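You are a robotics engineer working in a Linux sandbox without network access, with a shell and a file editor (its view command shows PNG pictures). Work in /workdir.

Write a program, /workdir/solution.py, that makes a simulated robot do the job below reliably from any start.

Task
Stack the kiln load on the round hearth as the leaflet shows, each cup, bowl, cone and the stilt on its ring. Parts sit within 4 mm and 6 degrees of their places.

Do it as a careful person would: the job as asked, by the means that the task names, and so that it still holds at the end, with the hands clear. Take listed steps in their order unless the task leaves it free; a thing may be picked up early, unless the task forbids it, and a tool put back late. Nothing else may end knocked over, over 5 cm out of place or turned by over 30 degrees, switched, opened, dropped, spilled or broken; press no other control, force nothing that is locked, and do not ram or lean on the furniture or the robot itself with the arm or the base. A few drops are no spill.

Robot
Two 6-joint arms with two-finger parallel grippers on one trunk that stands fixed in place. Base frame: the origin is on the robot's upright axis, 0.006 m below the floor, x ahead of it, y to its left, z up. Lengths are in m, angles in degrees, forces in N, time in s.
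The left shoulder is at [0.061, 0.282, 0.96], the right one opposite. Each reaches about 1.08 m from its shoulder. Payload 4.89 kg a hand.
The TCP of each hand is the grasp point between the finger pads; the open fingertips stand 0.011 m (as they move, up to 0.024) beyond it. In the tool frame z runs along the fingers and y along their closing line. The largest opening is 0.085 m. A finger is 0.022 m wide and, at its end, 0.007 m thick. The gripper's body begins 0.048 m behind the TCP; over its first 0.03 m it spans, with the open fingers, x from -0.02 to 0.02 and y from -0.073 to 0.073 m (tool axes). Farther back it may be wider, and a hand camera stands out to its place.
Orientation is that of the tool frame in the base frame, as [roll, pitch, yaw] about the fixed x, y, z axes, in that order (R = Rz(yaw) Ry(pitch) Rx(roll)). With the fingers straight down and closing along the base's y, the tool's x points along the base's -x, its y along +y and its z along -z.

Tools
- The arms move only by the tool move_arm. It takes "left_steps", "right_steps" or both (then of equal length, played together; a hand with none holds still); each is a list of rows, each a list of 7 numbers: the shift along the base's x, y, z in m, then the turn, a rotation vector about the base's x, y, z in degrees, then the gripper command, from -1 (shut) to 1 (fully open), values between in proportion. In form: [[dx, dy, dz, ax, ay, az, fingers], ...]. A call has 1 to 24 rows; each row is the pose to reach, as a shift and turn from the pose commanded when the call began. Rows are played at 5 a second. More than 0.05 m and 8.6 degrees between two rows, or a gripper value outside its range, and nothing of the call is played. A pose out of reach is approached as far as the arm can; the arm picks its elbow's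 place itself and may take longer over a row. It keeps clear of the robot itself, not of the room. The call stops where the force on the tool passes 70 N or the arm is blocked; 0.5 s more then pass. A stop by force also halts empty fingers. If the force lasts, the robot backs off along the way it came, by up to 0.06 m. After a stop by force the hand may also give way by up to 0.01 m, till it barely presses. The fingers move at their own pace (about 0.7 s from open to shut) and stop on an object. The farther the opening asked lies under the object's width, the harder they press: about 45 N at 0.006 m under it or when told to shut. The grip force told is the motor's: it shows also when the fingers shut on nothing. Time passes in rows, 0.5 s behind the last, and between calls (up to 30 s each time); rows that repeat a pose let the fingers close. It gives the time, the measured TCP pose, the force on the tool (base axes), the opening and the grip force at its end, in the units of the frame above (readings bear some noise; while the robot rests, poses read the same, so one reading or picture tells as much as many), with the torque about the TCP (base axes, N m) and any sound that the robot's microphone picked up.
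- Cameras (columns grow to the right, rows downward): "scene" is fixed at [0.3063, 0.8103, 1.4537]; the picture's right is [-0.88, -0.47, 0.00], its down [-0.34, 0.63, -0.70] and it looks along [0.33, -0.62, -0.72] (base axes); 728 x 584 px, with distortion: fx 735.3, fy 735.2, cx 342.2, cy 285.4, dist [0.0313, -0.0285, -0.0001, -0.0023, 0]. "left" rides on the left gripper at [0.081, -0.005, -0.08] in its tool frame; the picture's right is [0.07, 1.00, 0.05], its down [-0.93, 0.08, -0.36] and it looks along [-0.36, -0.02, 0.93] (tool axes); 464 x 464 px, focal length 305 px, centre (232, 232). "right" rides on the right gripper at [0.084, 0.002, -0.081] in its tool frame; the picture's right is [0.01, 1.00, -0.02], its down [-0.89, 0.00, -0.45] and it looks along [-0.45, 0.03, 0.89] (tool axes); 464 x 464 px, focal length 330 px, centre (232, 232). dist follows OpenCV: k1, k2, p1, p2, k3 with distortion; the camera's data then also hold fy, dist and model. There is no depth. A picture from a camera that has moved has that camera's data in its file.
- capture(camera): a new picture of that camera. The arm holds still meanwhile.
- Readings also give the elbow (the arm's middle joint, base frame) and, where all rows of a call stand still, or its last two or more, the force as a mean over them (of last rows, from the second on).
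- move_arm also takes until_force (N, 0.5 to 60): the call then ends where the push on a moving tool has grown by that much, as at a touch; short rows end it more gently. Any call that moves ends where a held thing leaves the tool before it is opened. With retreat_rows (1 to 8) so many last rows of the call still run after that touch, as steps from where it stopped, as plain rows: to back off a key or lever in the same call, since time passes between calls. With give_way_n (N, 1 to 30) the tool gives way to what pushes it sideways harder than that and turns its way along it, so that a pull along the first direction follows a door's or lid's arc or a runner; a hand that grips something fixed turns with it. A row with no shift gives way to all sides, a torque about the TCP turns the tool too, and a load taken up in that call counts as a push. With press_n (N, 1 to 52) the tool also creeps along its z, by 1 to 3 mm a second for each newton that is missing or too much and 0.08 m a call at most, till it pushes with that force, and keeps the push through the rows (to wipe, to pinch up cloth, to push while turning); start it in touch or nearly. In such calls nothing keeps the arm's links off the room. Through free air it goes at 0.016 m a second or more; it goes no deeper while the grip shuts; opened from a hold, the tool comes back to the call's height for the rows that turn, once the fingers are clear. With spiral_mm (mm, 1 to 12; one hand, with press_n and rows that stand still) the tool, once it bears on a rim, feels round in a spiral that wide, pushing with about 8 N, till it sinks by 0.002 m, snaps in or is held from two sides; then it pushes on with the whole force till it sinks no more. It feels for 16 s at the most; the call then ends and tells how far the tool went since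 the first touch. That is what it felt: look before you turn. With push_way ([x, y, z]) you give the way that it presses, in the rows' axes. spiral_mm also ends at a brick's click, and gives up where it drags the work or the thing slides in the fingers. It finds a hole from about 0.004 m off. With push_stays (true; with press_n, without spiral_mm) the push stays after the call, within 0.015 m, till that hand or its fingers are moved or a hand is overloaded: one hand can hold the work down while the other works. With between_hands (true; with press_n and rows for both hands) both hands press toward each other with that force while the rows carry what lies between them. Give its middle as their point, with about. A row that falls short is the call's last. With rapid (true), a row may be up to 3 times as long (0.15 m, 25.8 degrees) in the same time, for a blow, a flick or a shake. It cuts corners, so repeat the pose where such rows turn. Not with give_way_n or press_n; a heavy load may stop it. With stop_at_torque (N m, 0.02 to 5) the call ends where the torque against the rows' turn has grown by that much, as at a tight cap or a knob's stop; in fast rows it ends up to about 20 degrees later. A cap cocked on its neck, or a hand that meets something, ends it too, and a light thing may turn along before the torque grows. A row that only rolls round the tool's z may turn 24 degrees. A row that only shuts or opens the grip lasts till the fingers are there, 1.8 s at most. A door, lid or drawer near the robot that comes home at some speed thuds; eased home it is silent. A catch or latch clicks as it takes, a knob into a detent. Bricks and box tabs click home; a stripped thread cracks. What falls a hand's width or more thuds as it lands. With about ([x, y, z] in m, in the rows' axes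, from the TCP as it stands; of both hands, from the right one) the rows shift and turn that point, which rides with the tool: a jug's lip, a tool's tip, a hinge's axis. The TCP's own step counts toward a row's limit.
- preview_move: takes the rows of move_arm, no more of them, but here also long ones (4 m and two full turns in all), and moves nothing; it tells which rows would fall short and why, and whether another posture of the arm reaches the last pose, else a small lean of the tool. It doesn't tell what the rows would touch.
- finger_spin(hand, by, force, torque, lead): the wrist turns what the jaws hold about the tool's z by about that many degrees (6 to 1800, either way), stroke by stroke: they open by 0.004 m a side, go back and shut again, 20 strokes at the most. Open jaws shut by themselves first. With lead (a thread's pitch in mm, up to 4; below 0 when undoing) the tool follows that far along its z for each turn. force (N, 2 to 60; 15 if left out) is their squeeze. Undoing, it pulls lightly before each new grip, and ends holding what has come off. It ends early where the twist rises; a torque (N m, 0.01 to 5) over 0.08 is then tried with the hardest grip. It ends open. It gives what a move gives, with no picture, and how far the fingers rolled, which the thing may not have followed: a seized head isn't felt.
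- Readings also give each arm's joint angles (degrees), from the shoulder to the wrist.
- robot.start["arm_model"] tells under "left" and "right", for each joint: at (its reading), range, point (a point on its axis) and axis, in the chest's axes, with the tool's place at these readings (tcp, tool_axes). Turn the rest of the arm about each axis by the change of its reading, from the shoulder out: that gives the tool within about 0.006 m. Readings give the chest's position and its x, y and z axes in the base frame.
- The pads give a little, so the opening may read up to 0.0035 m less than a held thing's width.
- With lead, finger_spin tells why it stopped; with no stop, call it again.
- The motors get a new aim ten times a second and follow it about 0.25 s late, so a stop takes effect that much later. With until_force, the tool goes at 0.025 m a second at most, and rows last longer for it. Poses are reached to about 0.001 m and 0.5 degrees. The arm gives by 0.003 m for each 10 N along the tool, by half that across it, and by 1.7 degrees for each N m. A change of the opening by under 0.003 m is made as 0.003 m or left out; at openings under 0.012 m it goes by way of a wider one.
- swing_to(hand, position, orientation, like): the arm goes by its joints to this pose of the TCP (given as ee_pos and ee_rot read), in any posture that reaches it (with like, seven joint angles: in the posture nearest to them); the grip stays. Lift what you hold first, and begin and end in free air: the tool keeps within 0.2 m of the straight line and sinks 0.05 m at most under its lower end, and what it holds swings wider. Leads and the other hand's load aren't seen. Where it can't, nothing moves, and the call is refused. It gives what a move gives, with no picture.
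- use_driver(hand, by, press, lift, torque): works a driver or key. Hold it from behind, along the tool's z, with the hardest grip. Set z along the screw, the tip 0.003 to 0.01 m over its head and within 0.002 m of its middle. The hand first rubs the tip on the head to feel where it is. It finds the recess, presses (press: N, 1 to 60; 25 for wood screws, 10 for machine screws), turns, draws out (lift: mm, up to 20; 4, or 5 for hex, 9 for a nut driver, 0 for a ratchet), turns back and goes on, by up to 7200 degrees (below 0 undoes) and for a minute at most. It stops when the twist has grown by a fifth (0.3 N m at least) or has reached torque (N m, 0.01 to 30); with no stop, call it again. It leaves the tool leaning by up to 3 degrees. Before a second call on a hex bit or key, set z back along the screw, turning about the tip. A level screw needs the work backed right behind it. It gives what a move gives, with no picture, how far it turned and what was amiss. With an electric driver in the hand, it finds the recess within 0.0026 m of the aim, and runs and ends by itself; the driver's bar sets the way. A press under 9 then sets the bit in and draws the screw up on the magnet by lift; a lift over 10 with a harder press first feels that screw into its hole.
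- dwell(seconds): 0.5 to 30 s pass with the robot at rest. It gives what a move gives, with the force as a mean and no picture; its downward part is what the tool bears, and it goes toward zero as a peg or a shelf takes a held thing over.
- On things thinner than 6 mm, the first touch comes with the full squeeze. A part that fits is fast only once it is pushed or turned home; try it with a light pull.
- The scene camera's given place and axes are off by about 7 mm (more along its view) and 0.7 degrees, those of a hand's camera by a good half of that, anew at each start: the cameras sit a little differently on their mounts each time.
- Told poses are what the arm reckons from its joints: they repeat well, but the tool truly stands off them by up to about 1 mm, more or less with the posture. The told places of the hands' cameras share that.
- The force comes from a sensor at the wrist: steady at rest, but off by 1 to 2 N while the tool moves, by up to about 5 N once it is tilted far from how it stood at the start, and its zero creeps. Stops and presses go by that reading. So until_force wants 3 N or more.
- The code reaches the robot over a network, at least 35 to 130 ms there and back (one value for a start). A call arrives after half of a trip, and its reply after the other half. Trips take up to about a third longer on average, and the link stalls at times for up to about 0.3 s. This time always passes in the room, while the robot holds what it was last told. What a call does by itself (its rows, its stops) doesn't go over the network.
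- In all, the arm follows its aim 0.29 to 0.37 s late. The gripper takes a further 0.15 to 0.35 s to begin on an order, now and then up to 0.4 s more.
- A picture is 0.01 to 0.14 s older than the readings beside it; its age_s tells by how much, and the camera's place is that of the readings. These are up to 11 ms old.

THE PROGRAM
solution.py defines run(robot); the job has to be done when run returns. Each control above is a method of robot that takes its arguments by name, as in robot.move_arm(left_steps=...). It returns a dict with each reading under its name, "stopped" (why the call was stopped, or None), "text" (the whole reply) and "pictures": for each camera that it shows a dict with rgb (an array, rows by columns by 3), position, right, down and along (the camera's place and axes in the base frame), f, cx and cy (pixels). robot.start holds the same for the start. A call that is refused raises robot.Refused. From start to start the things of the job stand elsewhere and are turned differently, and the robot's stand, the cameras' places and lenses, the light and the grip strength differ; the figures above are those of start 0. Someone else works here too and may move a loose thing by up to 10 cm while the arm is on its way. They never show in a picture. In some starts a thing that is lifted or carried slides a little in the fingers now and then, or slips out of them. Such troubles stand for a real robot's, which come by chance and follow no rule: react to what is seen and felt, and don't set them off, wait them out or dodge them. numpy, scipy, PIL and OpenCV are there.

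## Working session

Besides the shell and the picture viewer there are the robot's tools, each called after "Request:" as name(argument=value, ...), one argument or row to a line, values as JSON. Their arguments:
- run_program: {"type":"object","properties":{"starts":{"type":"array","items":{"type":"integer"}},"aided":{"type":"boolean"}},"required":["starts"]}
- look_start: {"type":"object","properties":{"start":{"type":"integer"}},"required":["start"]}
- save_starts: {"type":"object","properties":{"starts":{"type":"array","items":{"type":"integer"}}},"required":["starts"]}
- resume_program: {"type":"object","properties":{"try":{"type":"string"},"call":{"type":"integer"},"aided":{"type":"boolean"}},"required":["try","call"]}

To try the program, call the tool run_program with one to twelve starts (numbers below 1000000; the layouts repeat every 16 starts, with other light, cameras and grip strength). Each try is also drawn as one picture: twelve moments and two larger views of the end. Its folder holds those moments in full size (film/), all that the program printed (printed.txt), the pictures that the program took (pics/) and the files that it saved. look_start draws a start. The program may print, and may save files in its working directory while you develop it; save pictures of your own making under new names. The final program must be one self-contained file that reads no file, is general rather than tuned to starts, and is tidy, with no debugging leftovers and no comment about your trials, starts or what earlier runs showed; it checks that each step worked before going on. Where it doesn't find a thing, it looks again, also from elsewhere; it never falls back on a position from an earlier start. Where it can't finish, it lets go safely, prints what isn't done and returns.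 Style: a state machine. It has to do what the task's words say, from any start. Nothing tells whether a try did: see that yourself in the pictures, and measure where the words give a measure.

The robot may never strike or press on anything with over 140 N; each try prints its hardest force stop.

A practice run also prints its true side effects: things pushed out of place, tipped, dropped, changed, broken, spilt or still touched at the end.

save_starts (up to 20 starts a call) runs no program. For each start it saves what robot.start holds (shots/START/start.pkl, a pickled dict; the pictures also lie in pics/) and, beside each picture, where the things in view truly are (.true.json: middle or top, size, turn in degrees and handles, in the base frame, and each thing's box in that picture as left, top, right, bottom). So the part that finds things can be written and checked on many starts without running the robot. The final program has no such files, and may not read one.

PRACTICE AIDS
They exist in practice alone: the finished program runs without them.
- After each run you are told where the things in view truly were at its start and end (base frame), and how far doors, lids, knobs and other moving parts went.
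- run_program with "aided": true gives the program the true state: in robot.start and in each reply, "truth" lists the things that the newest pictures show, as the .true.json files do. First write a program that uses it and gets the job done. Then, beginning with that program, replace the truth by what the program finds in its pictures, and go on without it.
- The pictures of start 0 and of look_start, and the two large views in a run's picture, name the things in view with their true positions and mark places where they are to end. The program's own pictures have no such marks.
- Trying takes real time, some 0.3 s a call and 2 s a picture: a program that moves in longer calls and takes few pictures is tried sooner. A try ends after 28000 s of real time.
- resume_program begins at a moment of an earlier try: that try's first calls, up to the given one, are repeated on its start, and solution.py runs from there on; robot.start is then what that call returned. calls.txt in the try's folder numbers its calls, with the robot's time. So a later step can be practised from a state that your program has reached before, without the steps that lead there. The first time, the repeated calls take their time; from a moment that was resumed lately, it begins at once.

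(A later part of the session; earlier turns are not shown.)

```bash
cd /workdir/dev; ls; python3 summ.py 014; grep -c . /tmp/r1 /tmp/r2; grep FAIL /tmp/r1 /tmp/r2 | head -30; wc -l p*.py
```

```text
W
a.png
b.png
build.sh
built.py
cal0.pkl
cal1.pkl
cal10.pkl
cal12.pkl
cal14.pkl
cal2.pkl
cal3.pkl
cal4.pkl
cal8.pkl
collect.py
collect2.py
common.py
debug.py
ed.py
lib0.py
m0.png
m1.png
m2.png
m3.png
mont.py
p1_arm.py
p2_view.py
p3_shape.py
p4_world.py
p5_plan.py
p6_job.py
sheet.py
sol_009.py
summ.py
t_a.py
t_cache.py
t_cal.py
t_col.py
t_col2.py
t_det.py
t_det2.py
t_disc.py
t_fall.py
t_g.py
t_maps.py
t_mk.py
t_mkw.py
t_plan.py
t_prof.py
t_rect.py
t_res.py
t_res2.py
t_roll.py
t_row.py
t_set.py
t_slide.py
t_sp.py
t_sp2.py
t_spots.py
t_srch.py
t_st.py
t_st2.py
t_stand.py
t_up.py
t_w2.py
t_why.py
t_why2.py
t_why3.py
t_world.py
w10.pkl
w12.pkl
w13.pkl
w15.pkl
w9.pkl
x1.py
x_drop.py
== /workdir/runs/014_start24 31 rows
 101.8 cone L25 c1.2 r app.90 !heard: thud !OWN DROP cone
 167.7 !RECOVER c
 170.4 !SEARCH co !FOUND cone [665.9,-165.3,724.4] t93
 177.7 cone L38 c3.3 !tilt93 r PARK app- !low3.5 che.90
 670.0 bowl L25 c0.2 r app.89 !OWN DROP bowl
 693.7 !RECOVER b
 694.8 !SEARCH bo !FOUND bowl [556.2,-397.1,730.9] t179
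 698.9 bowl L64 c1.4 !tilt179 r PARK con:stilt.90 app1 low-0.2 che.11 !LOST bowl [642.9,-126.1,739.0]
 746.4 !SEARCH bo con:stilt.98 !FOUND bowl [626.8,-93.4,730.5] t0
 869.8 short prop L25 c0.8 r app.94 !low4.1 che.88 OK 0.8mm 0.0deg
1083.8 stilt L25 c1.3 r app- !OWN DROP stilt
1122.8 !RECOVER s
1123.9 !SEARCH st !FOUND stilt [836.0,49.6,721.5] t0
== /workdir/runs/014_start25 34 rows
 174.1 cup L25 c0.0 l app1 !heard: thud !OWN DROP cup
 196.3 !RECOVER c
 197.5 !SEARCH cu !FOUND cup [828.6,13.0,668.5] t88
 202.4 cup L3 c0.4 !tilt88 l PARK app.93 low0.3 che.99 !LOST cup [728.3,7.1,668.5]
 257.9 !SEARCH cu !FOUND cup [728.8,6.9,668.7] t85
 271.9 cup L20 c1.0 !tilt85 l PARK app.77 !low3.3 che1
 828.9 bowl L25 c0.6 r app.87 !OWN DROP bowl
 856.0 !RECOVER b
 857.2 !SEARCH bo !FOUND bowl [765.1,-304.3,664.0] t176
 861.4 bowl L62 c1.4 !tilt176 r PARK app.82 low0.3 che.22 !LOST bowl [744.3,-88.9,672.9]
 913.6 !SEARCH bo !FOUND bowl [794.1,-84.2,662.4] t0
1183.9 stilt L35 c1.9 r app.92 !OWN DROP stilt
1219.7 !RECOVER s
1220.9 !SEARCH st !FOUND stilt [869.8,-171.3,654.4] t0
== /workdir/runs/014_start27 34 rows
 103.3 world [938.3,-110.3,778.1] yaw 16.5 [118.9,102.9,747.2] missing {'stilt': 1} !
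 103.3 !SEARCH !FOUND stilt [893.2,-269.3,755.3] t0
 264.1 cup L25 c0.1 r app1 !heard: thud !OWN DROP cup
 285.2 !RECOVER c
 286.4 !SEARCH cu !FOUND cup [712.4,-100.5,771.7] t88
 414.9 cup L23 c1.1 !tilt88 r PARK app.69 low1.9 che1
 918.2 bowl L25 c0.3 r app.81 !heard: thud !OWN DROP bowl
 947.0 !RECOVER b
 948.2 !SEARCH bo !FOUND bowl [737.4,-472.3,764.6] t0
1026.8 short prop L35 c0.7 r app.92 low0.4 che- !LOST short prop [1013.8,-88.0,897.3]
1062.3 !SEARCH sh !FOUND short prop [1014.4,-89.1,897.3] t0 OK 1.2mm 0.0deg
1264.5 stilt L35 c1.2 r app.90 !OWN DROP stilt
1296.9 !RECOVER s
1300.5 !SEARCH st !FOUND stilt [732.6,-112.8,755.3] t0
== /workdir/runs/014_start28 31 rows
 233.5 cup L25 c0.0 r app1 !heard: thud !OWN DROP cup
 253.1 !RECOVER c
 254.3 !SEARCH cu !FOUND cup [732.0,-272.7,744.0] t88
 257.9 cup L23 c1.1 !tilt88 r PARK app.70 low2.1 che1
 688.7 bowl L25 c0.7 r app.82 !heard: thud !OWN DROP bowl
 710.0 !RECOVER b
 711.1 !SEARCH bo !FOUND bowl [901.3,155.7,739.2] t178
 724.9 bowl L37 c2.0 !tilt178 l PARK app.93 low2.5 che.04 !LOST bowl [777.2,-7.0,748.9]
 776.6 !SEARCH bo !FOUND bowl [789.3,10.4,737.9] t0
1077.3 pot L15 c0.3 r app.85 !OWN DROP pot
1100.5 !RECOVER p
1101.6 !SEARCH po !FOUND pot [745.5,-125.1,743.1] t0
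== /workdir/runs/014_start29 32 rows
 177.8 cup L25 c0.0 r app.71 !heard: thud !OWN DROP cup
 200.2 !RECOVER c
 201.4 !SEARCH cu con:pot.90 !FOUND cup [705.7,93.1,800.7] t88
 263.6 cup L23 c1.1 !tilt88 r PARK app.62 low1.0 che.77
 833.7 bowl L25 c0.1 r app.87 !heard: thud !OWN DROP bowl
 859.1 !RECOVER b
 860.2 !SEARCH bo !FOUND bowl [791.3,-376.6,797.3] t178
 871.2 bowl L65 c1.3 !tilt178 r PARK app1 low-0.5 che.06 !LOST bowl [667.9,-139.3,805.3]
 920.9 !SEARCH bo !FOUND bowl [661.5,-116.4,796.1] t0
1211.8 stilt L25 c1.3 l app.91 !OWN DROP stilt
1245.1 !RECOVER s
1248.2 !SEARCH st !FOUND stilt [741.3,-108.3,786.7] t0
== /workdir/runs/014_start30 19 rows
 214.7 cup L25 c0.0 l app.97 !heard: thud !OWN DROP cup
 253.9 !RECOVER c
 255.0 !SEARCH cu con:pot.91 !FOUND cup [729.8,107.8,754.7] t87
 266.7 cup L22 c2.2 !tilt87 l PARK app.75 low2.5 che.99
 670.8 cone L25 c1.3 r !stops so far: 1, the hardest at 89 N !stopped in row 24 (right hand): the force on the tool passed its limit at 89 N (the readings are from after
 692.0 !RECOVER c !LOST cone [786.6,208.7,752.7]
 692.0 !SEARCH co !stops so far: 1, the hardest at 89 N !stops so far: 1, the hardest at 89 N !stops so far: 1, the hardest at 89 N !stops so far: 1, the hardest at 89 N con:shelf.24 !LOST shelf [907.9,100.4,774.9] !FOUND shelf [853.7,162.7,761.5] t12 !FOUND cone [774.3,218.1,752.7] t0 !stops so far: 1, the hardest at 89 N !stops so far: 1, the hardest at 89 N
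 736.9 !SEARCH !stops so far: 1, the hardest at 89 N !stops so far: 1, the hardest at 89 N
 747.1 !SEARCH !stops so far: 1, the hardest at 89 N !stops so far: 1, the hardest at 89 N !stops so far: 1, the hardest at 89 N
== /workdir/runs/014_start31 32 rows
 224.7 cup L25 c0.0 r app.98 !OWN DROP cup
 246.6 !RECOVER c
 247.7 !SEARCH cu !FOUND cup [701.6,-101.0,786.7] t88
 258.7 cup L23 c1.1 !tilt88 r PARK app.74 !low3.6 che1
 668.8 bowl L25 c0.1 r app.87 !heard: thud !OWN DROP bowl
 691.1 !RECOVER b
 692.3 !SEARCH bo !FOUND bowl [555.9,-436.6,782.1] t178
 703.9 bowl L64 c1.8 !tilt178 r PARK con:short.95 app.99 low-1.2 che.16 !LOST bowl [646.1,-110.1,791.4]
 752.5 !SEARCH bo con:short.99 !FOUND bowl [639.4,-84.7,781.3] t0
1188.7 pot L25 c0.5 r app.82 !heard: thud !OWN DROP pot
1215.0 !RECOVER p
1218.6 !SEARCH po !FOUND pot [757.7,-17.3,786.4] t0
== /workdir/runs/014_start35 32 rows
 170.1 cone L15 c1.1 r app.99 !heard: thud !OWN DROP cone
 205.1 !RECOVER c
 206.2 !SEARCH co !FOUND cone [840.7,27.2,720.0] t0
 291.2 cup L25 c0.0 r app.06 !LOST cup [746.1,115.8,725.9]
 301.9 !SEARCH cu !FOUND cup [827.6,97.7,725.9] t0
 720.2 bowl L15 c0.2 r app.87 !OWN DROP bowl
 749.0 !RECOVER b
 750.1 !SEARCH bo !FOUND bowl [668.9,-536.4,721.0] t72
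 754.1 bowl L7 c0.7 !tilt72 r PARK app.83 low1.4 che.87
1145.7 pot L15 c0.4 r app.82 !OWN DROP pot
1170.9 !RECOVER p
1174.7 !SEARCH po !FOUND pot [732.8,-186.7,720.1] t0
/tmp/r1:48
/tmp/r2:48
/tmp/r1:5 2 88s PARK-stil:l15/1.3 shel:r68/4.3 shel:l68/1.3 FAIL pot over the upper shelf
/tmp/r1:6 2 25s shel:r62/7.6 shel:r68/1.3 FAIL pot over the upper shelf
/tmp/r2:9 2 19s shel:l68/2.9 shel:r68/1.3 stil:r25/2.6 FAIL pot over the upper shelf
/tmp/r2:9 11 17s cone:r15/3.5 shel:r68/1.7 PARK-shor:l15/0.1 cone:l35/2.7 shel:l68/1.1 FAIL stilt over the upper shelf
   277 p1_arm.py
   198 p2_view.py
   443 p3_shape.py
   362 p4_world.py
   461 p5_plan.py
   523 p6_job.py
  2264 total
```

```bash
cd /workdir; ls runs/014_start30; cat runs/014_start30/printed.txt | tail -30; tail -60 runs/014_start30/log.txt | cut -c1-260
```

```text
calls.txt
data.pkl
film
film.png
log.txt
pics
printed.txt
solution.py
GRASP: the cup is not in the fingers
APPROACH: stopped in row 24 (right hand): the force on the tool passed its limit at 89 N (the readings are from after the stop)
Not done: 1 x cone over the lower shelf, 3 x bowl over the lower shelf, 3 x short prop over the lower shelf, 1 x shelf over the lower shelf, 1 x stilt over the upper shelf, 1 x pot over the upper shelf
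calls 280 pics 76 real 855 s
 666.6     fit see_shelf shelf q0.98 [0.0,0.0,-0.0] [ 0. -0. -0.] [767.0,-60.2,831.3] tilt 0.1 yaw 65.2
 670.8       #256 move_arm r 17  [469.9,-640.2,1079.8] F [0.2, 1.0, -0.4] w 0.0853 0.1
 670.8 CHOOSE 
 670.8   accept shelf over the hearth True 0.6mm 0.2deg [767.1,-60.0,831.3]
 670.8   plan cone [786.6,208.7,733.2] tilt 0 -> [767.1,-60.0,831.3] lean 25 25 cost 1.3
 670.8 APPROACH cone right slot
 677.5       #257 move_arm l 24  [669.6,429.6,1093.6] F [-2.1, 1.0, 1.4] w 0.0164 0.0
 678.9       #258 move_arm l 3  [660.0,440.0,1093.4] F [-2.2, 0.3, 2.1] w 0.0164 0.1
 683.7       #259 swing_to l 0  [659.8,440.5,1093.2] F [0.3, 1.7, 0.6] w 0.0164 0.1
 686.4       #260 move_arm l 10  [470.0,639.8,1079.9] F [-0.7, 0.4, 0.8] w 0.0164 0.0
 692.0       #261 move_arm r 24  [835.5,93.6,878.6] F [-1.1, 0.4, -0.6] w 0.0853 0.0
 692.0    >> stops so far: 1, the hardest at 89 N
 692.0    >> stopped in row 24 (right hand): the force on the tool passed its limit at 89 N (the readings are from after the stop); the commanded pose is now the measured one
 692.0 RECOVER cone right slot
 692.0    >> LOST cone [786.6,208.7,752.7]
 692.0 SEARCH cone right slot
 697.5       #262 move_arm r 24  [470.3,-641.1,1080.9] F [-0.9, 0.2, -0.4] w 0.0853 0.0
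 697.5    >> stops so far: 1, the hardest at 89 N
 698.5       #263 move_arm r 1  [470.5,-640.9,1080.9] F [-0.9, 0.3, -0.5] w 0.0853 0.0
 698.5    >> stops so far: 1, the hardest at 89 N
 702.4       #264 move_arm l 16  [809.6,247.6,937.2] F [-0.5, 1.7, 1.0] w 0.0853 0.0
 702.4    >> stops so far: 1, the hardest at 89 N
 702.4     pic 68 #265
 704.2       #266 move_arm l 5  [713.0,232.3,937.0] F [-0.2, 1.3, 0.4] w 0.0853 0.0
 704.2    >> stops so far: 1, the hardest at 89 N
 704.2     pic 69 #267
 704.2     look_for confirm shelf [907.9,100.4,774.9] q0.24 d[3.9,2.4,0.0] yaw-1.2
 704.2    >> LOST shelf [907.9,100.4,774.9]
 704.2     look_for newcomers cone [773.5,217.8,733.2] q0.94 d[0.9,0.4,0.0] yaw151.1
 704.2    >> FOUND shelf [853.7,162.7,761.5] t12
 704.2    >> FOUND cone [774.3,218.1,752.7] t0
 735.1       #268 move_arm l 9  [933.3,142.8,936.8] F [-0.1, 1.2, 0.2] w 0.0853 0.1
 735.1    >> stops so far: 1, the hardest at 89 N
 735.1     pic 70 #269
 736.9       #270 move_arm l 5  [836.4,126.3,937.1] F [0.7, 1.2, 0.4] w 0.0853 0.1
 736.9    >> stops so far: 1, the hardest at 89 N
 736.9     pic 71 #271
 736.9     look_for newcomers bowl [1104.6,61.0,733.2] q0.66 d[10.5,-9.7,0.0] yaw0.0
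 736.9     look_for newcomers stilt [1075.5,-27.5,733.2] q0.72 d[-8.9,-8.6,0.0] yaw-0.1
 736.9 CHOOSE 
 736.9 SEARCH 
 745.3       #272 move_arm l 7  [771.6,291.5,936.8] F [-0.1, 0.7, 0.8] w 0.0853 0.1
 745.3    >> stops so far: 1, the hardest at 89 N
 745.3     pic 72 #273
 747.1       #274 move_arm l 5  [725.6,208.2,937.5] F [0.2, 2.2, 0.9] w 0.0853 0.1
 747.1    >> stops so far: 1, the hardest at 89 N
 747.1     pic 73 #275
 747.1 CHOOSE 
 747.1 SEARCH 
 751.2       #276 move_arm l 5  [729.7,295.4,936.9] F [-0.1, 1.2, 0.2] w 0.0853 0.0
 751.2    >> stops so far: 1, the hardest at 89 N
 751.2     pic 74 #277
 753.0       #278 move_arm l 5  [766.9,204.0,936.5] F [-0.7, 1.3, 0.9] w 0.0853 0.2
 753.0    >> stops so far: 1, the hardest at 89 N
 753.0     pic 75 #279
 753.0     look_for newcomers stilt [895.5,48.5,733.2] q0.62 d[2.9,8.5,0.0] yaw91.5
 753.0 CHOOSE 
 753.0 FINISH 
 759.3       #280 move_arm l 16  [470.5,639.8,1080.1] F [-0.1, 0.1, 0.8] w 0.0853 0.1
 759.3    >> stops so far: 1, the hardest at 89 N
```

```bash
cd /workdir/dev; cat p1_arm.py
```

```text
import copy
import math
from collections import Counter, namedtuple
from enum import Enum, auto
from functools import lru_cache
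from itertools import combinations, product

import cv2
import numpy as np
from scipy.optimize import least_squares
from scipy.spatial.transform import Rotation

# --------------------------------------------------------------------------
# Geometry
# --------------------------------------------------------------------------

HANDS = ("left", "right")
SIDE = {"left": 1.0, "right": -1.0}
OTHER = {"left": "right", "right": "left"}
UP = np.array([0.0, 0.0, 1.0])

Pose = namedtuple("Pose", "p R")


def norm(v):
    return float(np.linalg.norm(v))


def unit(v):
    return v / np.maximum(np.linalg.norm(v, axis=-1, keepdims=True), 1e-12)


def wrap(angle, period=360.0):
    return (angle + period / 2) % period - period / 2


def heading(angle):
    return np.array([math.cos(math.radians(angle)), math.sin(math.radians(angle)), 0.0])


def azimuth(v):
    return math.degrees(math.atan2(v[1], v[0]))


def turn(rotvec):
    """Rotation matrix of a rotation vector in degrees."""
    return cv2.Rodrigues(np.radians(np.asarray(rotvec, float)))[0]


def turn_between(R0, R1):
    return Rotation.from_matrix(R1 @ R0.T).as_rotvec(degrees=True)


def turn_onto(a, b):
    """Shortest rotation that takes the unit vector a to b."""
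    axis = np.cross(a, b)
    return turn(unit(axis) * math.degrees(math.atan2(norm(axis), a @ b)))


def angle_between(a, b):
    return math.degrees(math.atan2(norm(np.cross(a, b)), a @ b))


def tool_axes(yaw, lean, roll=0.0):
    """Fingers down, leaning towards the heading yaw; unrolled, the camera is on that side."""
    return (turn(UP * yaw) @ turn([0, -lean, 0]) @ np.diag([1.0, -1.0, -1.0])
            @ turn(UP * roll))


def upright(p, yaw=0.0):
    return Pose(np.asarray(p, float), turn(UP * yaw))


def toppled(yaw, tilt, roll=0.0):
    """Axes of a part whose top has tipped towards the heading yaw."""
    return turn(UP * yaw) @ turn([0, tilt, 0]) @ turn(UP * roll)


def yaw_of(pose):
    return azimuth(pose.R[:, 0])


def tilt_of(pose):
    return angle_between(pose.R[:, 2], UP)


def is_fallen(pose):
    return tilt_of(pose) > 10


def apart(p, q):
    """Distance seen from above."""
    return np.linalg.norm((p - q)[..., :2], axis=-1)


def compose(a, b):
    return Pose(a.p + a.R @ b.p, a.R @ b.R)


def inverse(pose):
    return Pose(-pose.R.T @ pose.p, pose.R.T)


def placed(points, pose):
    return pose.p + points @ pose.R.T


def shifted(pose, by):
    return Pose(pose.p + by, pose.R)


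def at_height(pose, z):
    return Pose(np.array([pose.p[0], pose.p[1], z]), pose.R)


def blend(a, b, s):
    return Pose(a.p + s * (b.p - a.p), turn(s * turn_between(a.R, b.R)) @ a.R)


# --------------------------------------------------------------------------
# Arm kinematics and motion
# --------------------------------------------------------------------------

UPPER_ARM, FOREARM, WRIST_OFFSET, WRIST_LINK, TOOL_LENGTH = 0.425, 0.392, 0.134, 0.1, 0.242
JOINT_LOW = np.array([-120.0, -40.0, 9.0, -60.0, 25.0, -171.0])
JOINT_HIGH = np.array([120.0, 106.0, 155.0, 267.0, 155.0, 171.0])
FULL_OPENING = 0.085


def shoulder(hand):
    return np.array([0.06, 0.42 * SIDE[hand], 0.96])


def joints_for(hand, pose, flipped=False, slack=0.0):
    """The six joint angles for a pose, or None if it is not comfortably within reach.

    In the flipped posture the wrist stands above a level tool instead of below it.
    """
    side, z = SIDE[hand], pose.R[:, 2]
    wrist = pose.p - TOOL_LENGTH * z - shoulder(hand)
    if norm(wrist[:2]) < 0.22:
        return None
    plane = azimuth(wrist) + side * math.degrees(math.asin(WRIST_OFFSET / norm(wrist[:2])))
    out, across = heading(plane), heading(plane + 90)
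    j5 = math.acos(np.clip(-side * z @ across, -1, 1)) * (-1 if flipped else 1)
    link = unit(np.cross(z, across)) * (-1 if flipped else 1)
    r, h = (wrist - WRIST_LINK * link) @ out, (wrist - WRIST_LINK * link)[2]
    bend = (r * r + h * h - UPPER_ARM ** 2 - FOREARM ** 2) / (2 * UPPER_ARM * FOREARM)
    if abs(bend) > 1:
        return None
    j3 = math.acos(bend)
    j2 = math.atan2(r, h) - math.atan2(FOREARM * math.sin(j3), UPPER_ARM + FOREARM * bend)
    j4 = math.degrees(j2 + j3 - math.atan2(link @ out, link[2])) + 90
    j6 = -side * math.atan2(np.cross(-link, pose.R[:, 0]) @ z, -link @ pose.R[:, 0])
    q = np.array([-side * plane, math.degrees(j2), math.degrees(j3), wrap(j4 - 105) + 105,
                  math.degrees(j5), math.degrees(j6)])
    folded = np.array([*q[:4], abs(q[4]), q[5]])
    return q if np.all((folded >= JOINT_LOW - slack) & (folded <= JOINT_HIGH + slack)) else None


def arm_chain(hand, q):
    """Elbow, end of the forearm, the two wrist centres, and the tool's pose."""
    side = SIDE[hand]
    out, across = heading(-side * q[0]), heading(90 - side * q[0])

    def slanted(angle):
        return out * math.sin(math.radians(angle)) + UP * math.cos(math.radians(angle))

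    elbow = shoulder(hand) + UPPER_ARM * slanted(q[1])
    forearm_end = elbow + FOREARM * slanted(q[1] + q[2])
    first_wrist = forearm_end - side * WRIST_OFFSET * across
    link = slanted(q[1] + q[2] - q[3] + 90)
    wrist = first_wrist + WRIST_LINK * link
    j5 = math.radians(q[4])
    z = np.cross(across, link) * math.sin(j5) - side * across * math.cos(j5)
    x = turn(-side * q[5] * z) @ -link
    tool = Pose(wrist + TOOL_LENGTH * z, np.column_stack([x, np.cross(z, x), z]))
    return elbow, forearm_end, first_wrist, wrist, tool


class Setback(Exception):
    """A step did not go as planned."""


class Arm:
    """One arm: its latest readings and its basic moves."""

    ROW_SHIFT, ROW_TURN = 0.045, 8.0

    def __init__(self, robot, hand):
        self.robot, self.hand = robot, hand
        self.read(robot.start)
        self.opening = FULL_OPENING
        picture = robot.start["pictures"][hand]
        axes = np.column_stack([picture["right"], picture["down"], picture["along"]])
        self.mount = Pose(self.pose.R.T @ (np.array(picture["position"]) - self.pose.p),
                          self.pose.R.T @ axes)

    def read(self, reply):
        def value(name):
            return np.array(reply[self.hand + "_" + name], float)

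        self.pose = Pose(value("ee_pos"),
                         Rotation.from_euler("xyz", value("ee_rot"), degrees=True).as_matrix())
        self.force = value("force")
        self.width = float(value("width"))
        self.squeeze = float(value("grasp_force"))
        self.joints = np.delete(value("joint angles"), 2)
        self.stopped = reply["stopped"]

    @property
    def flipped(self):
        return self.joints[4] < 0

    def play(self, poses, **options):
        """Send poses as rows. Returns False if the arm was stopped or fell short."""
        grip = float(np.clip(2 * self.opening / FULL_OPENING - 1, -1, 1))
        aim = self.pose
        for first in range(0, len(poses), 24):
            batch = poses[first:first + 24]
            rows = [[*map(float, pose.p - aim.p), *map(float, turn_between(aim.R, pose.R)), grip]
                    for pose in batch]
            self.read(self.robot.move_arm(**{self.hand + "_steps": rows}, **options))
            aim = batch[-1]
            if (self.stopped or norm(aim.p - self.pose.p) > 0.012
                    or norm(turn_between(aim.R, self.pose.R)) > 5):
                return False
        return True

    def rows_along(self, path, pace=1.0):
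        """Rows that follow a chain of poses from the present one, easing in and out."""
        chain = [self.pose, *path]
        lengths = [max(norm(b.p - a.p) / self.ROW_SHIFT,
                       norm(turn_between(a.R, b.R)) / self.ROW_TURN, 1e-6) / pace
                   for a, b in zip(chain, chain[1:])]
        marks = np.concatenate([[0], np.cumsum(lengths)])
        steps = np.array([0.5, *[1.0] * max(0, math.ceil(marks[-1] - 1.2)), 0.55, 0.15])
        rows = []
        for done in np.cumsum(steps) / steps.sum() * marks[-1]:
            i = min(np.searchsorted(marks, done), len(lengths)) - 1
            rows.append(blend(chain[i], chain[i + 1], (done - marks[i]) / lengths[i]))
        return rows + [chain[-1]]

    def move(self, *path, pace=1.0, **options):
        return self.play(self.rows_along(path, pace), **options)

    def joint_path(self, goal):
        """Poses from here to a goal along which no joint passes its end."""
        joints = joints_for(self.hand, goal, self.flipped, slack=3.5)
        if joints is None:
            raise Setback("a pose is out of reach")
        change = joints - self.joints
        count = 2 + int(max(apart(goal.p, self.pose.p) / 0.03, np.abs(change).max() / 8))
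        between = [at_height(arm_chain(self.hand, self.joints + s * change)[-1],
                             self.pose.p[2] + s * (goal.p[2] - self.pose.p[2]))
                   for s in np.arange(1, count) / count]
        return [self.pose, *between, goal]

    def swing(self, pose, flipped):
        """Change between the plain and the flipped posture."""
        self.read(self.robot.swing_to(
            hand=self.hand, position=pose.p.tolist(),
            orientation=Rotation.from_matrix(pose.R).as_euler("xyz", degrees=True).tolist(),
            like=np.insert(joints_for(self.hand, pose, flipped), 2, 0).tolist()))

    def set_opening(self, opening):
        self.opening = float(np.clip(opening, 0, FULL_OPENING))
        self.play([self.pose] * 2)

    def faces(self, tool, point):
        """Whether the camera has a point well in view from a tool pose."""
        camera = compose(tool, self.mount)
        return angle_between(camera.R[:, 2], point - camera.p) < 26

    def camera_over(self, point, R, distance):
        """The tool pose with axes R whose camera looks at a point from a distance."""
        return Pose(point - R @ (self.mount.p + distance * self.mount.R[:, 2]), R)
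```

```bash
cd /workdir/dev; cat p5_plan.py
```

```text
# --------------------------------------------------------------------------
# Planning. Bodies are sets of balls, one row (x, y, z, radius) each.
# --------------------------------------------------------------------------

STANDING_LEANS = (-45, -25, 0, 15, 25, 35, 45, 55)
FALLEN_LEANS = range(-175, 180, 10)
SHELF_LEANS = (90, 68, 62, 56)
FINGER_PLAYS = (0.006, 0.003)
BITE, SMALL_BITE, PUSH_OPENING = 0.011, 0.004, 0.014
SHELF_ENTRY_OPENING, SHELF_PLAY, SHELF_RELEASE_RISE, SHELF_RETREAT = 0.038, 0.0035, 0.0025, 0.036
HEADROOM = 0.02

# Grips of one key hold a part alike. Of the openings, the first that has room is used.
Grip = namedtuple("Grip", "key tool cost width openings")
Stance = namedtuple("Stance", "tool width opening way_out joints cost blockers body")
Move = namedtuple("Move", "part goal slot hand take put cost")


def first_of(options):
    return next(filter(None, options), None)


def cheapest(moves):
    return min(filter(None, moves), key=lambda move: move.cost, default=None)


def rest_pose(hand):
    return Pose(np.array([0.47, 0.64 * SIDE[hand], 1.08]), tool_axes(12 * SIDE[hand], 25))


def balls(points, radius):
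    return np.column_stack([points, np.broadcast_to(radius, len(points))])


@lru_cache(maxsize=64)
def finger_points(opening):
    thirds = np.array([[1, 0], [0.5, 0.5], [0, 1]])
    return np.vstack([np.einsum("az,bx,zyxk->aybk", thirds, thirds, block.reshape(2, 2, 2, 3)).reshape(-1, 3)
                      for block in finger_blocks(opening)])


def arm_body(arm, tool, joints, opening):
    """Fingers, wrist, gripper, camera and forearm; only the hand if the joints are not known."""
    hand = np.vstack([balls(finger_points(opening), 0),
                      [[0, 0, -0.25, 0.055], [0, 0, -0.205, 0.045], [0, 0, -0.17, 0.045],
                       [0, 0, -0.135, 0.042], [0, 0, -0.1, 0.04], [-0.05, 0, -0.12, 0.025],
                       [0.055, 0, -0.115, 0.025], [*placed(-0.014 * UP, arm.mount), 0.03]]])
    hand[:, :3] = placed(hand[:, :3], tool)
    if joints is None:
        return hand
    elbow, forearm_end, first_wrist, _, _ = arm_chain(arm.hand, joints)
    return np.vstack([hand, balls(np.linspace(forearm_end, first_wrist, 3), 0.058),
                      balls(np.linspace(elbow, forearm_end, 7), 0.05)])


def gap_between(body, other):
    distances = np.linalg.norm(body[:, None, :3] - other[:, :3], axis=2)
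    return (distances - body[:, 3:] - other[:, 3]).min()


def cramped(body):
    """Whether the gripper or the camera of an arm's body comes close to its own forearm."""
    return gap_between(body[-16:-10], body[-7:]) < 0.028


def column_gaps(body, columns):
    """The least distance of a body from each upright cylinder (x, y, radius, top)."""
    sideways = apart(body[:, None, :2], columns[:, :2]) - columns[:, 2]
    above = body[:, 2:3] - columns[:, 3]
    return (np.hypot(sideways.clip(0), above.clip(0)) - body[:, 3:]).min(axis=0)


def openings_for(span):
    return [span + 2 * play for play in FINGER_PLAYS if span + 2 * play <= FULL_OPENING]


def lean_cost(R):
    """The hand works best when it leans a little towards its camera."""
    return ((math.degrees(math.asin(R[2, 0])) - 25) / 60) ** 2


def clear_of_floor(tool, floor, width):
    """The tool pose, lifted if need be so that the closing fingertips do not scrape."""
    lowest = (tool.p[2] + fingertip_reach(width) * tool.R[2, 2]
              - np.abs(tool.R[2, :2]) @ [0.011, width / 2 + FINGER_PLAYS[0] + 0.0075])
    return shifted(tool, UP * max(0, floor + 0.0025 - lowest))


def backed(tool, distance=SHELF_RETREAT):
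    return shifted(tool, -distance * tool.R[:, 2])


def shelf_lift(tool):
    """Poses that lift a shelf off its stand and level the hand as it gains room."""
    slope = turn_between(np.eye(3), turn_onto(tool.R[:, 2], heading(azimuth(tool.R[:, 2]))))
    pad = 0.012 * tool.R[:, 2]
    return [Pose(tool.p + pad - turn(share * slope) @ pad + UP * rise, turn(share * slope) @ tool.R)
            for share, rise in ((0.4, 0.02), (0.55, 0.06), (1.0, 0.14))]


def side_grips(kind, pose, fallen):
    """Ways to hold a small part across its axis. At the end of its reach, a hand takes a small bite."""
    floor, tip = Part(kind, pose).bottom, fingertip_reach(kind.width)
    if fallen:
        heights = max(kind.grip_height, 0.012) + np.array([0, 0.011, -0.022, -0.038])
        heights = [heights[0], *(z for z in heights[1:] if 0.012 < z < kind.bulk[0, 1])]
        holds = [*product(FALLEN_LEANS, heights, [BITE]), *product(FALLEN_LEANS, heights[:1], [SMALL_BITE])]
    else:
        holds = [*product(STANDING_LEANS, [kind.grip_height], [BITE]),
                 *product((45, 50, 55), [kind.grip_height], [SMALL_BITE])]
    for spin, (lean, height, bite) in product(range(0, 360, 60 if kind.grip_offset else 15), holds):
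        R = pose.R @ tool_axes(spin, lean)
        if R[2, 2] < -0.3 and abs(R[2, 1]) < 0.135:
            pad = kind.grip_offset * heading(spin + 3 * (spin % 120)) + UP * height
            tool = clear_of_floor(Pose(placed(pad, pose) - (tip - bite) * R[:, 2], R), floor, kind.width)
            yield Grip(((lean, height, bite), spin % kind.period if kind.period else 0), tool,
                       lean_cost(R) + 2 * (bite < BITE), kind.width, openings_for(kind.width))


def end_grips(kind, pose):
    """Ways to hold a round part that lies on its side by its two ends."""
    if kind.period or not 60 < tilt_of(pose) < 120:
        return
    part, along = Part(kind, pose), heading(azimuth(pose.R[:, 2]))
    reach = (placed(kind.skin, pose) - part.middle) @ along
    pad = part.middle + along * (reach.min() + reach.max()) / 2
    for spin, lean in product((-90, 90), STANDING_LEANS):
        R = tool_axes(azimuth(along) + spin, lean)
        tool = Pose(pad - (fingertip_reach(kind.height) - 0.006) * R[:, 2], R)
        yield Grip((("ends", lean), spin), clear_of_floor(tool, part.bottom, kind.height), lean_cost(R) + 1,
                   kind.height, openings_for(np.ptp(reach)))


def push_grips(kind, pose, way):
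    """Ways to set the fingertips just behind a lying part, to push it along a way."""
    part, tip = Part(kind, pose), fingertip_reach(PUSH_OPENING)
    rear = (placed(kind.skin, pose) @ way).min()
    for spin, lean in product(range(0, 360, 90), (-25, 0, 15, 25, 35)):
        R = tool_axes(azimuth(way) + spin, lean)
        tool = clear_of_floor(Pose(part.middle - (tip - 0.008) * R[:, 2], R), part.bottom, PUSH_OPENING)
        fingers = placed(finger_points(PUSH_OPENING), tool)
        front = (fingers[fingers[:, 2] < part.top + 0.008] @ way).max()
        yield Grip((lean, spin), shifted(tool, way * (rear - front - 0.004)),
                   (lean / 35) ** 2 + bool(spin % 180), 0.0, [PUSH_OPENING])


def shelf_grips(kind, pose, leans, opening):
    """Ways to pinch a shelf's rim. Near the bench there is only room for a slanting hand."""
    half_bite = 0.135 * kind.radius
    for spin, roll, lean in product(range(0, 360, 3), (90, -90), leans):
        R = tool_axes(spin, lean, roll)
        pad = (half_bite - kind.radius) * heading(spin) - UP * kind.height / 2
        tool = Pose(pad - (fingertip_reach(kind.width) - half_bite) * R[:, 2], R)
        yield Grip((roll, spin % 120), compose(pose, tool), ((90 - lean) / 30) ** 4, kind.width, [opening])


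class Planner:
    """Chooses hands, grips, routes and viewpoints that keep clear of everything known.

    mishaps: tool poses at which something went wrong, and which are shunned from then on.
    """

    def __init__(self, arms):
        self.arms = arms
        self.world = None
        self.mishaps = []
        self.resting = {hand: arm_body(arms[hand], rest_pose(hand), joints_for(hand, rest_pose(hand)), 0.05)
                        for hand in HANDS}

    def lift_needed(self, body):
        """How far a body has to rise to pass over all that may be below it."""
        world = self.world
        if world is None:
            return 0.0
        points, radii = body[:, :3], body[:, 3]
        ceiling = np.full(len(body), max([world.stands[0][3]] + [
            part.top for part in world.loose if not world.on_stack(part)]))
        over_stack = apart(points, world.hearth.pose.p) < world.hearth.kind.radius + radii + 0.015
        stack_top = max(part.top for part in world.stacked + world.loose if world.on_stack(part))
        ceiling[over_stack] = ceiling[over_stack].clip(stack_top)
        distance = world.ground.to_foreign(points) - radii
        ceiling = np.maximum(ceiling, (distance < 0.01) * world.ground.foreign_top(distance))
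        return max(0.0, (ceiling + HEADROOM + radii - points[:, 2]).max())

    def raised(self, arm, tool, load=None, flipped=False):
        """The pose lifted until the hand and its load, given in the tool frame, are clear."""
        body = arm_body(arm, tool, joints_for(arm.hand, tool, flipped), FULL_OPENING / 2)
        if load:
            body = np.vstack([body, balls(placed(load.corners, tool), 0)])
        return shifted(tool, UP * self.lift_needed(body))

    def route(self, arm, goal, load=None):
        """Poses that lead straight up, over all things, and to the clear height above a goal."""
        goal = self.raised(arm, goal, load, arm.flipped)
        path = arm.joint_path(goal)
        heights = [self.raised(arm, pose, load, arm.flipped).p[2] for pose in path]
        heights = [max(heights[max(0, i - 1):i + 2]) for i in range(len(path))]
        heights = np.minimum(np.maximum.accumulate(heights), np.maximum.accumulate(heights[::-1])[::-1])
        return [at_height(pose, z) for pose, z in zip(path, heights)] + [goal]

    def viewpoint(self, point, distance, hands=HANDS, bearings=(15,), leans=(25, 35, 45, 55, 65), beside=None):
        """A hand and a pose that look at a point. Bearings are turned inwards from the arm's line."""
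        hands = sorted(hands, key=lambda hand: apart(point, shoulder(hand)))
        for lean, bearing, hand in product(leans, bearings, hands):
            arm = self.arms[hand]
            yaw = azimuth(point - shoulder(hand)) - SIDE[hand] * bearing
            tool = arm.camera_over(point, tool_axes(yaw, lean), distance)
            joints = joints_for(hand, tool)
            if joints is not None:
                body = arm_body(arm, tool, joints, FULL_OPENING)
                other = self.resting[OTHER[hand]] if beside is None else beside
                if self.lift_needed(body) == 0 and gap_between(body, other) > 0.045 and not cramped(body):
                    return hand, tool
        return None

    def any_viewpoint(self, point, hands=HANDS):
        return first_of(self.viewpoint(point, distance, hands) for distance in (0.31, 0.36, 0.41, 0.48))

    def stances(self, part, pose, grips, pinned, putting, partners=None, foreseen=()):
        """For each hand and grip key, the ways in which the hand can be at the part.

        Loose parts that are not pinned may be in the way. partners limits the hands and keys.
        A part under a shelf's rim has to be drawn out sideways before it is lifted.
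        """
        world, is_shelf = self.world, isinstance(part.kind, Disc)
        there = Part(part.kind, pose)
        others = [other for other in world.loose if other is not part]
        movable = {other for other in others if isinstance(other.kind, Kind)} - pinned
        way_out = np.zeros(3)
        for shelf in [other for other in others if isinstance(other.kind, Disc) and not (putting or is_shelf)]:
            if shelf.top > there.bottom + 0.004 and shelf.overhang(there) > 0:
                way_out = (1.5 * shelf.overhang(there) + 0.004) * heading(azimuth(there.middle - shelf.middle))
        there = Part(part.kind, shifted(pose, way_out))
        crowd = {other for other in others + [world.hearth] if (putting or is_shelf or way_out.any())
                 and other.overhang(there) > 0 and other.top > there.bottom + 0.004}
        owners, columns = zip(*[(other, column) for other in world.stacked + others for column in other.columns()],
                              *[(None, column) for column in [*world.stands, *foreseen]])
        columns = np.array(columns)
        columns[[owner in world.discs for owner in owners], 3] -= 0.004
        margins = [0.005 if owner in movable else 0.003 for owner in owners]
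        if is_shelf and putting:
            columns[[owner in world.uncovered for owner in owners], 3] -= 0.002

        def stance(arm, grip, opening):
            path, load = [grip.tool], Part(part.kind, compose(inverse(grip.tool), pose))
            if is_shelf and putting:
                path = [shifted(tool, UP * SHELF_RELEASE_RISE) for tool in (grip.tool, backed(grip.tool))]
            elif is_shelf:
                path, load = [grip.tool, backed(grip.tool), *shelf_lift(grip.tool)], None
            elif grip.width and way_out.any():
                path.append(shifted(grip.tool, way_out))
            joints = []
            for tool in path:
                joints.append(joints_for(arm.hand, tool, is_shelf))
                if joints[-1] is None:
                    return None
            bodies = [arm_body(arm, tool, q, opening) for tool, q in zip(path, joints)]
            body = np.vstack(bodies)
            gaps, foreign = column_gaps(body, columns), world.ground.foreign_gap(body)
            blockers = {owner for owner, gap, margin in zip(owners, gaps, margins) if gap < margin}
            blockers.update(crowd if grip.width else ())
            if (blockers - movable or foreign < 0.003 or any(map(cramped, bodies))
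                    or (body[:, 2] - body[:, 3]).min() < world.bench + 0.002
                    or gap_between(body[body[:, 3] > 0], self.resting[OTHER[arm.hand]]) < 0.04):
                return None
            above = self.raised(arm, grip.tool if load else path[-1], load, is_shelf)
            if joints_for(arm.hand, above, is_shelf) is None:
                return None
            cost = grip.cost + 4 * grip.openings.index(opening) + 10 * len(blockers)
            cost += 3 * (ramp(np.append(gaps, foreign), 0.025, 0) ** 3).sum()
            cost += ramp(joints[0][2], 45, 9) ** 2 * 1.4 + 0.3 * ramp(abs(joints[0][5]), 160, 171)
            cost += sum(3 for bad in self.mishaps
                        if apart(bad.p, grip.tool.p) < 0.015 and norm(turn_between(bad.R, grip.tool.R)) < 25)
            return Stance(grip.tool, grip.width, opening, way_out, joints[0], cost, blockers, body)

        found = {}
        for grip, arm in product(grips, self.arms.values()):
            if partners is None or (arm.hand, grip.key) in partners:
                best = first_of(stance(arm, grip, opening) for opening in grip.openings)
                if best:
                    found.setdefault((arm.hand, grip.key), []).append(best)
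        return found

    @staticmethod
    def grips(part, pose, putting):
        kind = part.kind
        if isinstance(kind, Kind):
            return [*side_grips(kind, pose, is_fallen(part.pose)), *end_grips(kind, pose)]
        if putting:
            return shelf_grips(kind, pose, [90], kind.width + 2 * SHELF_PLAY)
        return shelf_grips(kind, pose, SHELF_LEANS, SHELF_ENTRY_OPENING)

    def takes(self, part, pose, pinned, partners=None, foreseen=()):
        return self.stances(part, pose, self.grips(part, pose, False), pinned, False, partners, foreseen)

    def puts(self, part, pose, pinned, partners=None):
        return self.stances(part, pose, self.grips(part, pose, True), pinned, True, partners)

    @staticmethod
    def pair(part, goal, slot, takes, puts):
        """The cheapest move that takes and puts a part with one grip, or None."""
        return cheapest(Move(part, goal, slot, key[0], take, put,
                             take.cost + put.cost + ((take.joints[5] - put.joints[5]) / 200) ** 2)
                        for key in takes for take, put in product(takes[key], puts.get(key, [])))

    def columns_without(self, part):
        world = self.world
        return np.array([column for other in world.stacked + world.loose if other is not part
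                         for column in other.columns()] + world.stands)

    def free_spots(self, part, near, keep_clear=None):
        """Bare places on the bench with room for the fingers, nearest first."""
        world = self.world
        spots, columns = world.ground.parking_room, self.columns_without(part)
        room = (apart(spots[:, None, :2], columns[:, :2]) - columns[:, 2]).min(axis=1)
        if keep_clear is not None:
            low = keep_clear[keep_clear[:, 2] - keep_clear[:, 3] < world.bench + part.kind.height + 0.03]
            room = np.minimum(room, (apart(spots[:, None], low[:, :3]) - low[:, 3]).min(axis=1, initial=1))
        spots = spots[room > max(part.kind.radius, is_fallen(part.pose) * part.kind.height / 2) + 0.025]
        chosen, shunned = [], [bad.p for bad in self.mishaps]
        for spot in spots[np.argsort(apart(spots, near))]:
            if len(chosen) < 14 and all(apart(spot, other) > 0.05 for other in chosen + shunned):
                chosen.append(spot)
        return chosen

    def set_aside(self, part, spots, pinned=None):
        """A move that takes a part, just as it stands or lies, to the first of the spots that suits."""
        fixed = set(self.world.loose)
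        takes = self.takes(part, part.pose, fixed if pinned is None else pinned)
        goals = [resting(part.kind, part.pose.R, spot) for spot in spots if takes]
        return first_of(self.pair(part, goal, None, takes, self.puts(part, goal, fixed, takes)) for goal in goals)

    def fetch_out(self):
        """A move that brings forward a part which the grown stack would hem in, or None."""
        world = self.world
        hearth = world.hearth.pose.p
        shadow = balls(np.array([hearth, hearth + 0.25 * world.back]), [0.11, 0.25])

        def ease(part, foreseen):
            takes = self.takes(part, part.pose, set(), foreseen=foreseen)
            return min((take.cost for options in takes.values() for take in options), default=100)

        for part in world.loose:
            level = max(slot.level for slot in world.slots if slot.kind is part.kind)
            if level and isinstance(part.kind, Kind) and apart(part.middle, hearth) < 0.22:
                height = sum(world.kit[name].height for name in ("tall prop", "short prop"))
                if part.kind.name == "cone":
                    height = world.kit["tall prop"].height
                stack = (*hearth[:2], world.kit["shelf"].radius, hearth[2] + height)
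                if ease(part, [stack]) > ease(part, []) + 2.5:
                    aside = self.set_aside(part, self.free_spots(part, hearth - 0.22 * world.back, shadow))
                    if aside:
                        return aside
        return None

    def handy_spots(self, part, hands):
        """Free spots between a part and where these hands move most freely."""
        handy = np.array([0.55, 0.4 * np.mean([SIDE[hand] for hand in hands or HANDS]), 0])
        return self.free_spots(part, (part.middle + 2 * handy) / 3)

    def relay(self, part, pinned, puts):
        """A move to a spot from which another grip or the other hand can finish. Shelves go on a stand."""
        takes = self.takes(part, part.pose, pinned)
        if isinstance(part.kind, Disc):
            spots, ways_down = self.world.free_stands(part), self.takes
        else:
            hands = {hand for hand, _ in takes} & {hand for hand, _ in puts}
            spots, ways_down = self.handy_spots(part, hands), self.puts

        def via(goal):
            first = self.pair(part, goal, None, takes, ways_down(part, goal, pinned, takes))
            second = first and self.pair(part, None, None, self.takes(part, goal, pinned, puts), puts)
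            return second and first._replace(cost=first.cost + second.cost)

        yaws = np.linspace(0, part.kind.period, 8, endpoint=False) if part.kind.period else [0]
        return first_of(cheapest(via(upright(spot, yaw)) for yaw in yaws) for spot in spots if takes)

    def shove(self, part, pinned):
        """A move that pushes a hemmed-in, lying part lengthwise to where it can be gripped."""
        world = self.world
        columns = self.columns_without(part)

        def gaps(shift):
            body = balls(part.spine + shift, part.kind.radius)
            return np.append(column_gaps(body, columns), world.ground.foreign_gap(body))

        def push(angle):
            way = heading(azimuth(part.pose.R[:, 2]) + angle)
            starts = ends = self.stances(part, part.pose, push_grips(part.kind, part.pose, way), pinned, False)
            for distance in np.arange(0.02, 0.15, 0.02):
                goal = shifted(part.pose, distance * way)
                ends = self.stances(part, goal, push_grips(part.kind, goal, way), pinned, False, ends)
                if (not ends or np.any(gaps(distance * way) < np.minimum(gaps(0), 0.005) - 0.002)
                        or apart(world.ground.parking_room, part.middle + distance * way).min() > 0.04):
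                    return None
                if distance > 0.03 and self.takes(part, shifted(goal, -0.01 * way), pinned):
                    move = self.pair(part, goal, None, starts, ends)
                    return move._replace(cost=move.cost + 20 * distance + 2 * bool(angle % 180))
            return None

        return cheapest(map(push, (0, 180, -20, 20, 160, 200))) if part.bottom < world.bench + 0.01 else None

    def lay_ready(self, part, takes, spot):
        """A move that lays a fallen part on its side at a spot so that it can be stood up from there."""
        kind, pinned = part.kind, set(self.world.loose)
        tilt = tilt_of(part.pose) if 60 < tilt_of(part.pose) < 120 else 90
        roll = 180 if kind.grip_offset or not kind.period else 180 - azimuth(part.pose.R[2])
        endings = {(hand, (hold, spin)) for hand, (hold, _) in self.puts(part, upright(spot), pinned)
                   for spin in range(0, 360, 15)}
        options = []
        for goal in [resting(kind, toppled(yaw, tilt, roll), spot) for yaw in range(0, 360, 30)]:
            first = self.pair(part, goal, None, takes, self.puts(part, goal, pinned, takes))
            if first:
                options += [first._replace(cost=first.cost + take.cost)
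                            for stances in self.takes(part, goal, pinned, endings).values() for take in stances]
        return cheapest(options)

    def stand_up(self, part, pinned):
        """A move that stands a fallen part on the bench, or else one that makes that easier."""
        takes, fixed = self.takes(part, part.pose, pinned), set(self.world.loose)
        spots = self.handy_spots(part, {hand for hand, _ in takes}) if takes else []
        goals = [upright(spot, yaw) for spot in spots for yaw in range(0, part.kind.period or 1, 60)]
        return (cheapest(self.pair(part, goal, None, takes, self.puts(part, goal, fixed, takes)) for goal in goals)
                or first_of(self.lay_ready(part, takes, spot) for spot in spots)
                or self.set_aside(part, [spot for spot in spots if apart(spot, part.middle) > 0.08], pinned)
                or self.shove(part, pinned))

    def fill(self, slot, pinned):
        """The cheapest move that fills a slot or brings a part to where it can."""
        goal = self.world.place_of(slot)
        options = [(part, self.puts(part, goal, pinned)) for part in self.world.loose
                   if part.kind is slot.kind and not is_fallen(part.pose)]
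        moves = [self.pair(part, goal, slot, self.takes(part, part.pose, pinned, puts), puts) for part, puts in options]
        move = cheapest(move for move in moves if move and self.world.covers(move.part)) or cheapest(moves)
        return move or cheapest(self.relay(part, pinned, puts) for part, puts in options if puts)

    def unblocked(self, propose):
        """The proposed move, or one that first takes a part out of its way; None if there is none."""
        pinned = set()
        for _ in range(4):
            move = propose(pinned)
            blockers = move and [part for part in self.world.loose if part in move.take.blockers | move.put.blockers]
            if not blockers:
                return move
            way = np.vstack([move.take.body, move.put.body])
            aside = first_of(self.set_aside(part, self.free_spots(part, part.middle, way)) for part in blockers)
            if aside:
                return aside
            pinned.update(blockers)
        return None

    def next_move(self, slot):
        """The next move towards filling a slot. What has fallen over is stood up first."""
        for part in self.world.loose:
            if isinstance(part.kind, Kind) and is_fallen(part.pose):
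                move = self.unblocked(lambda pinned: self.stand_up(part, pinned))
                if move:
                    return move
        return self.unblocked(lambda pinned: self.fill(slot, pinned))
```

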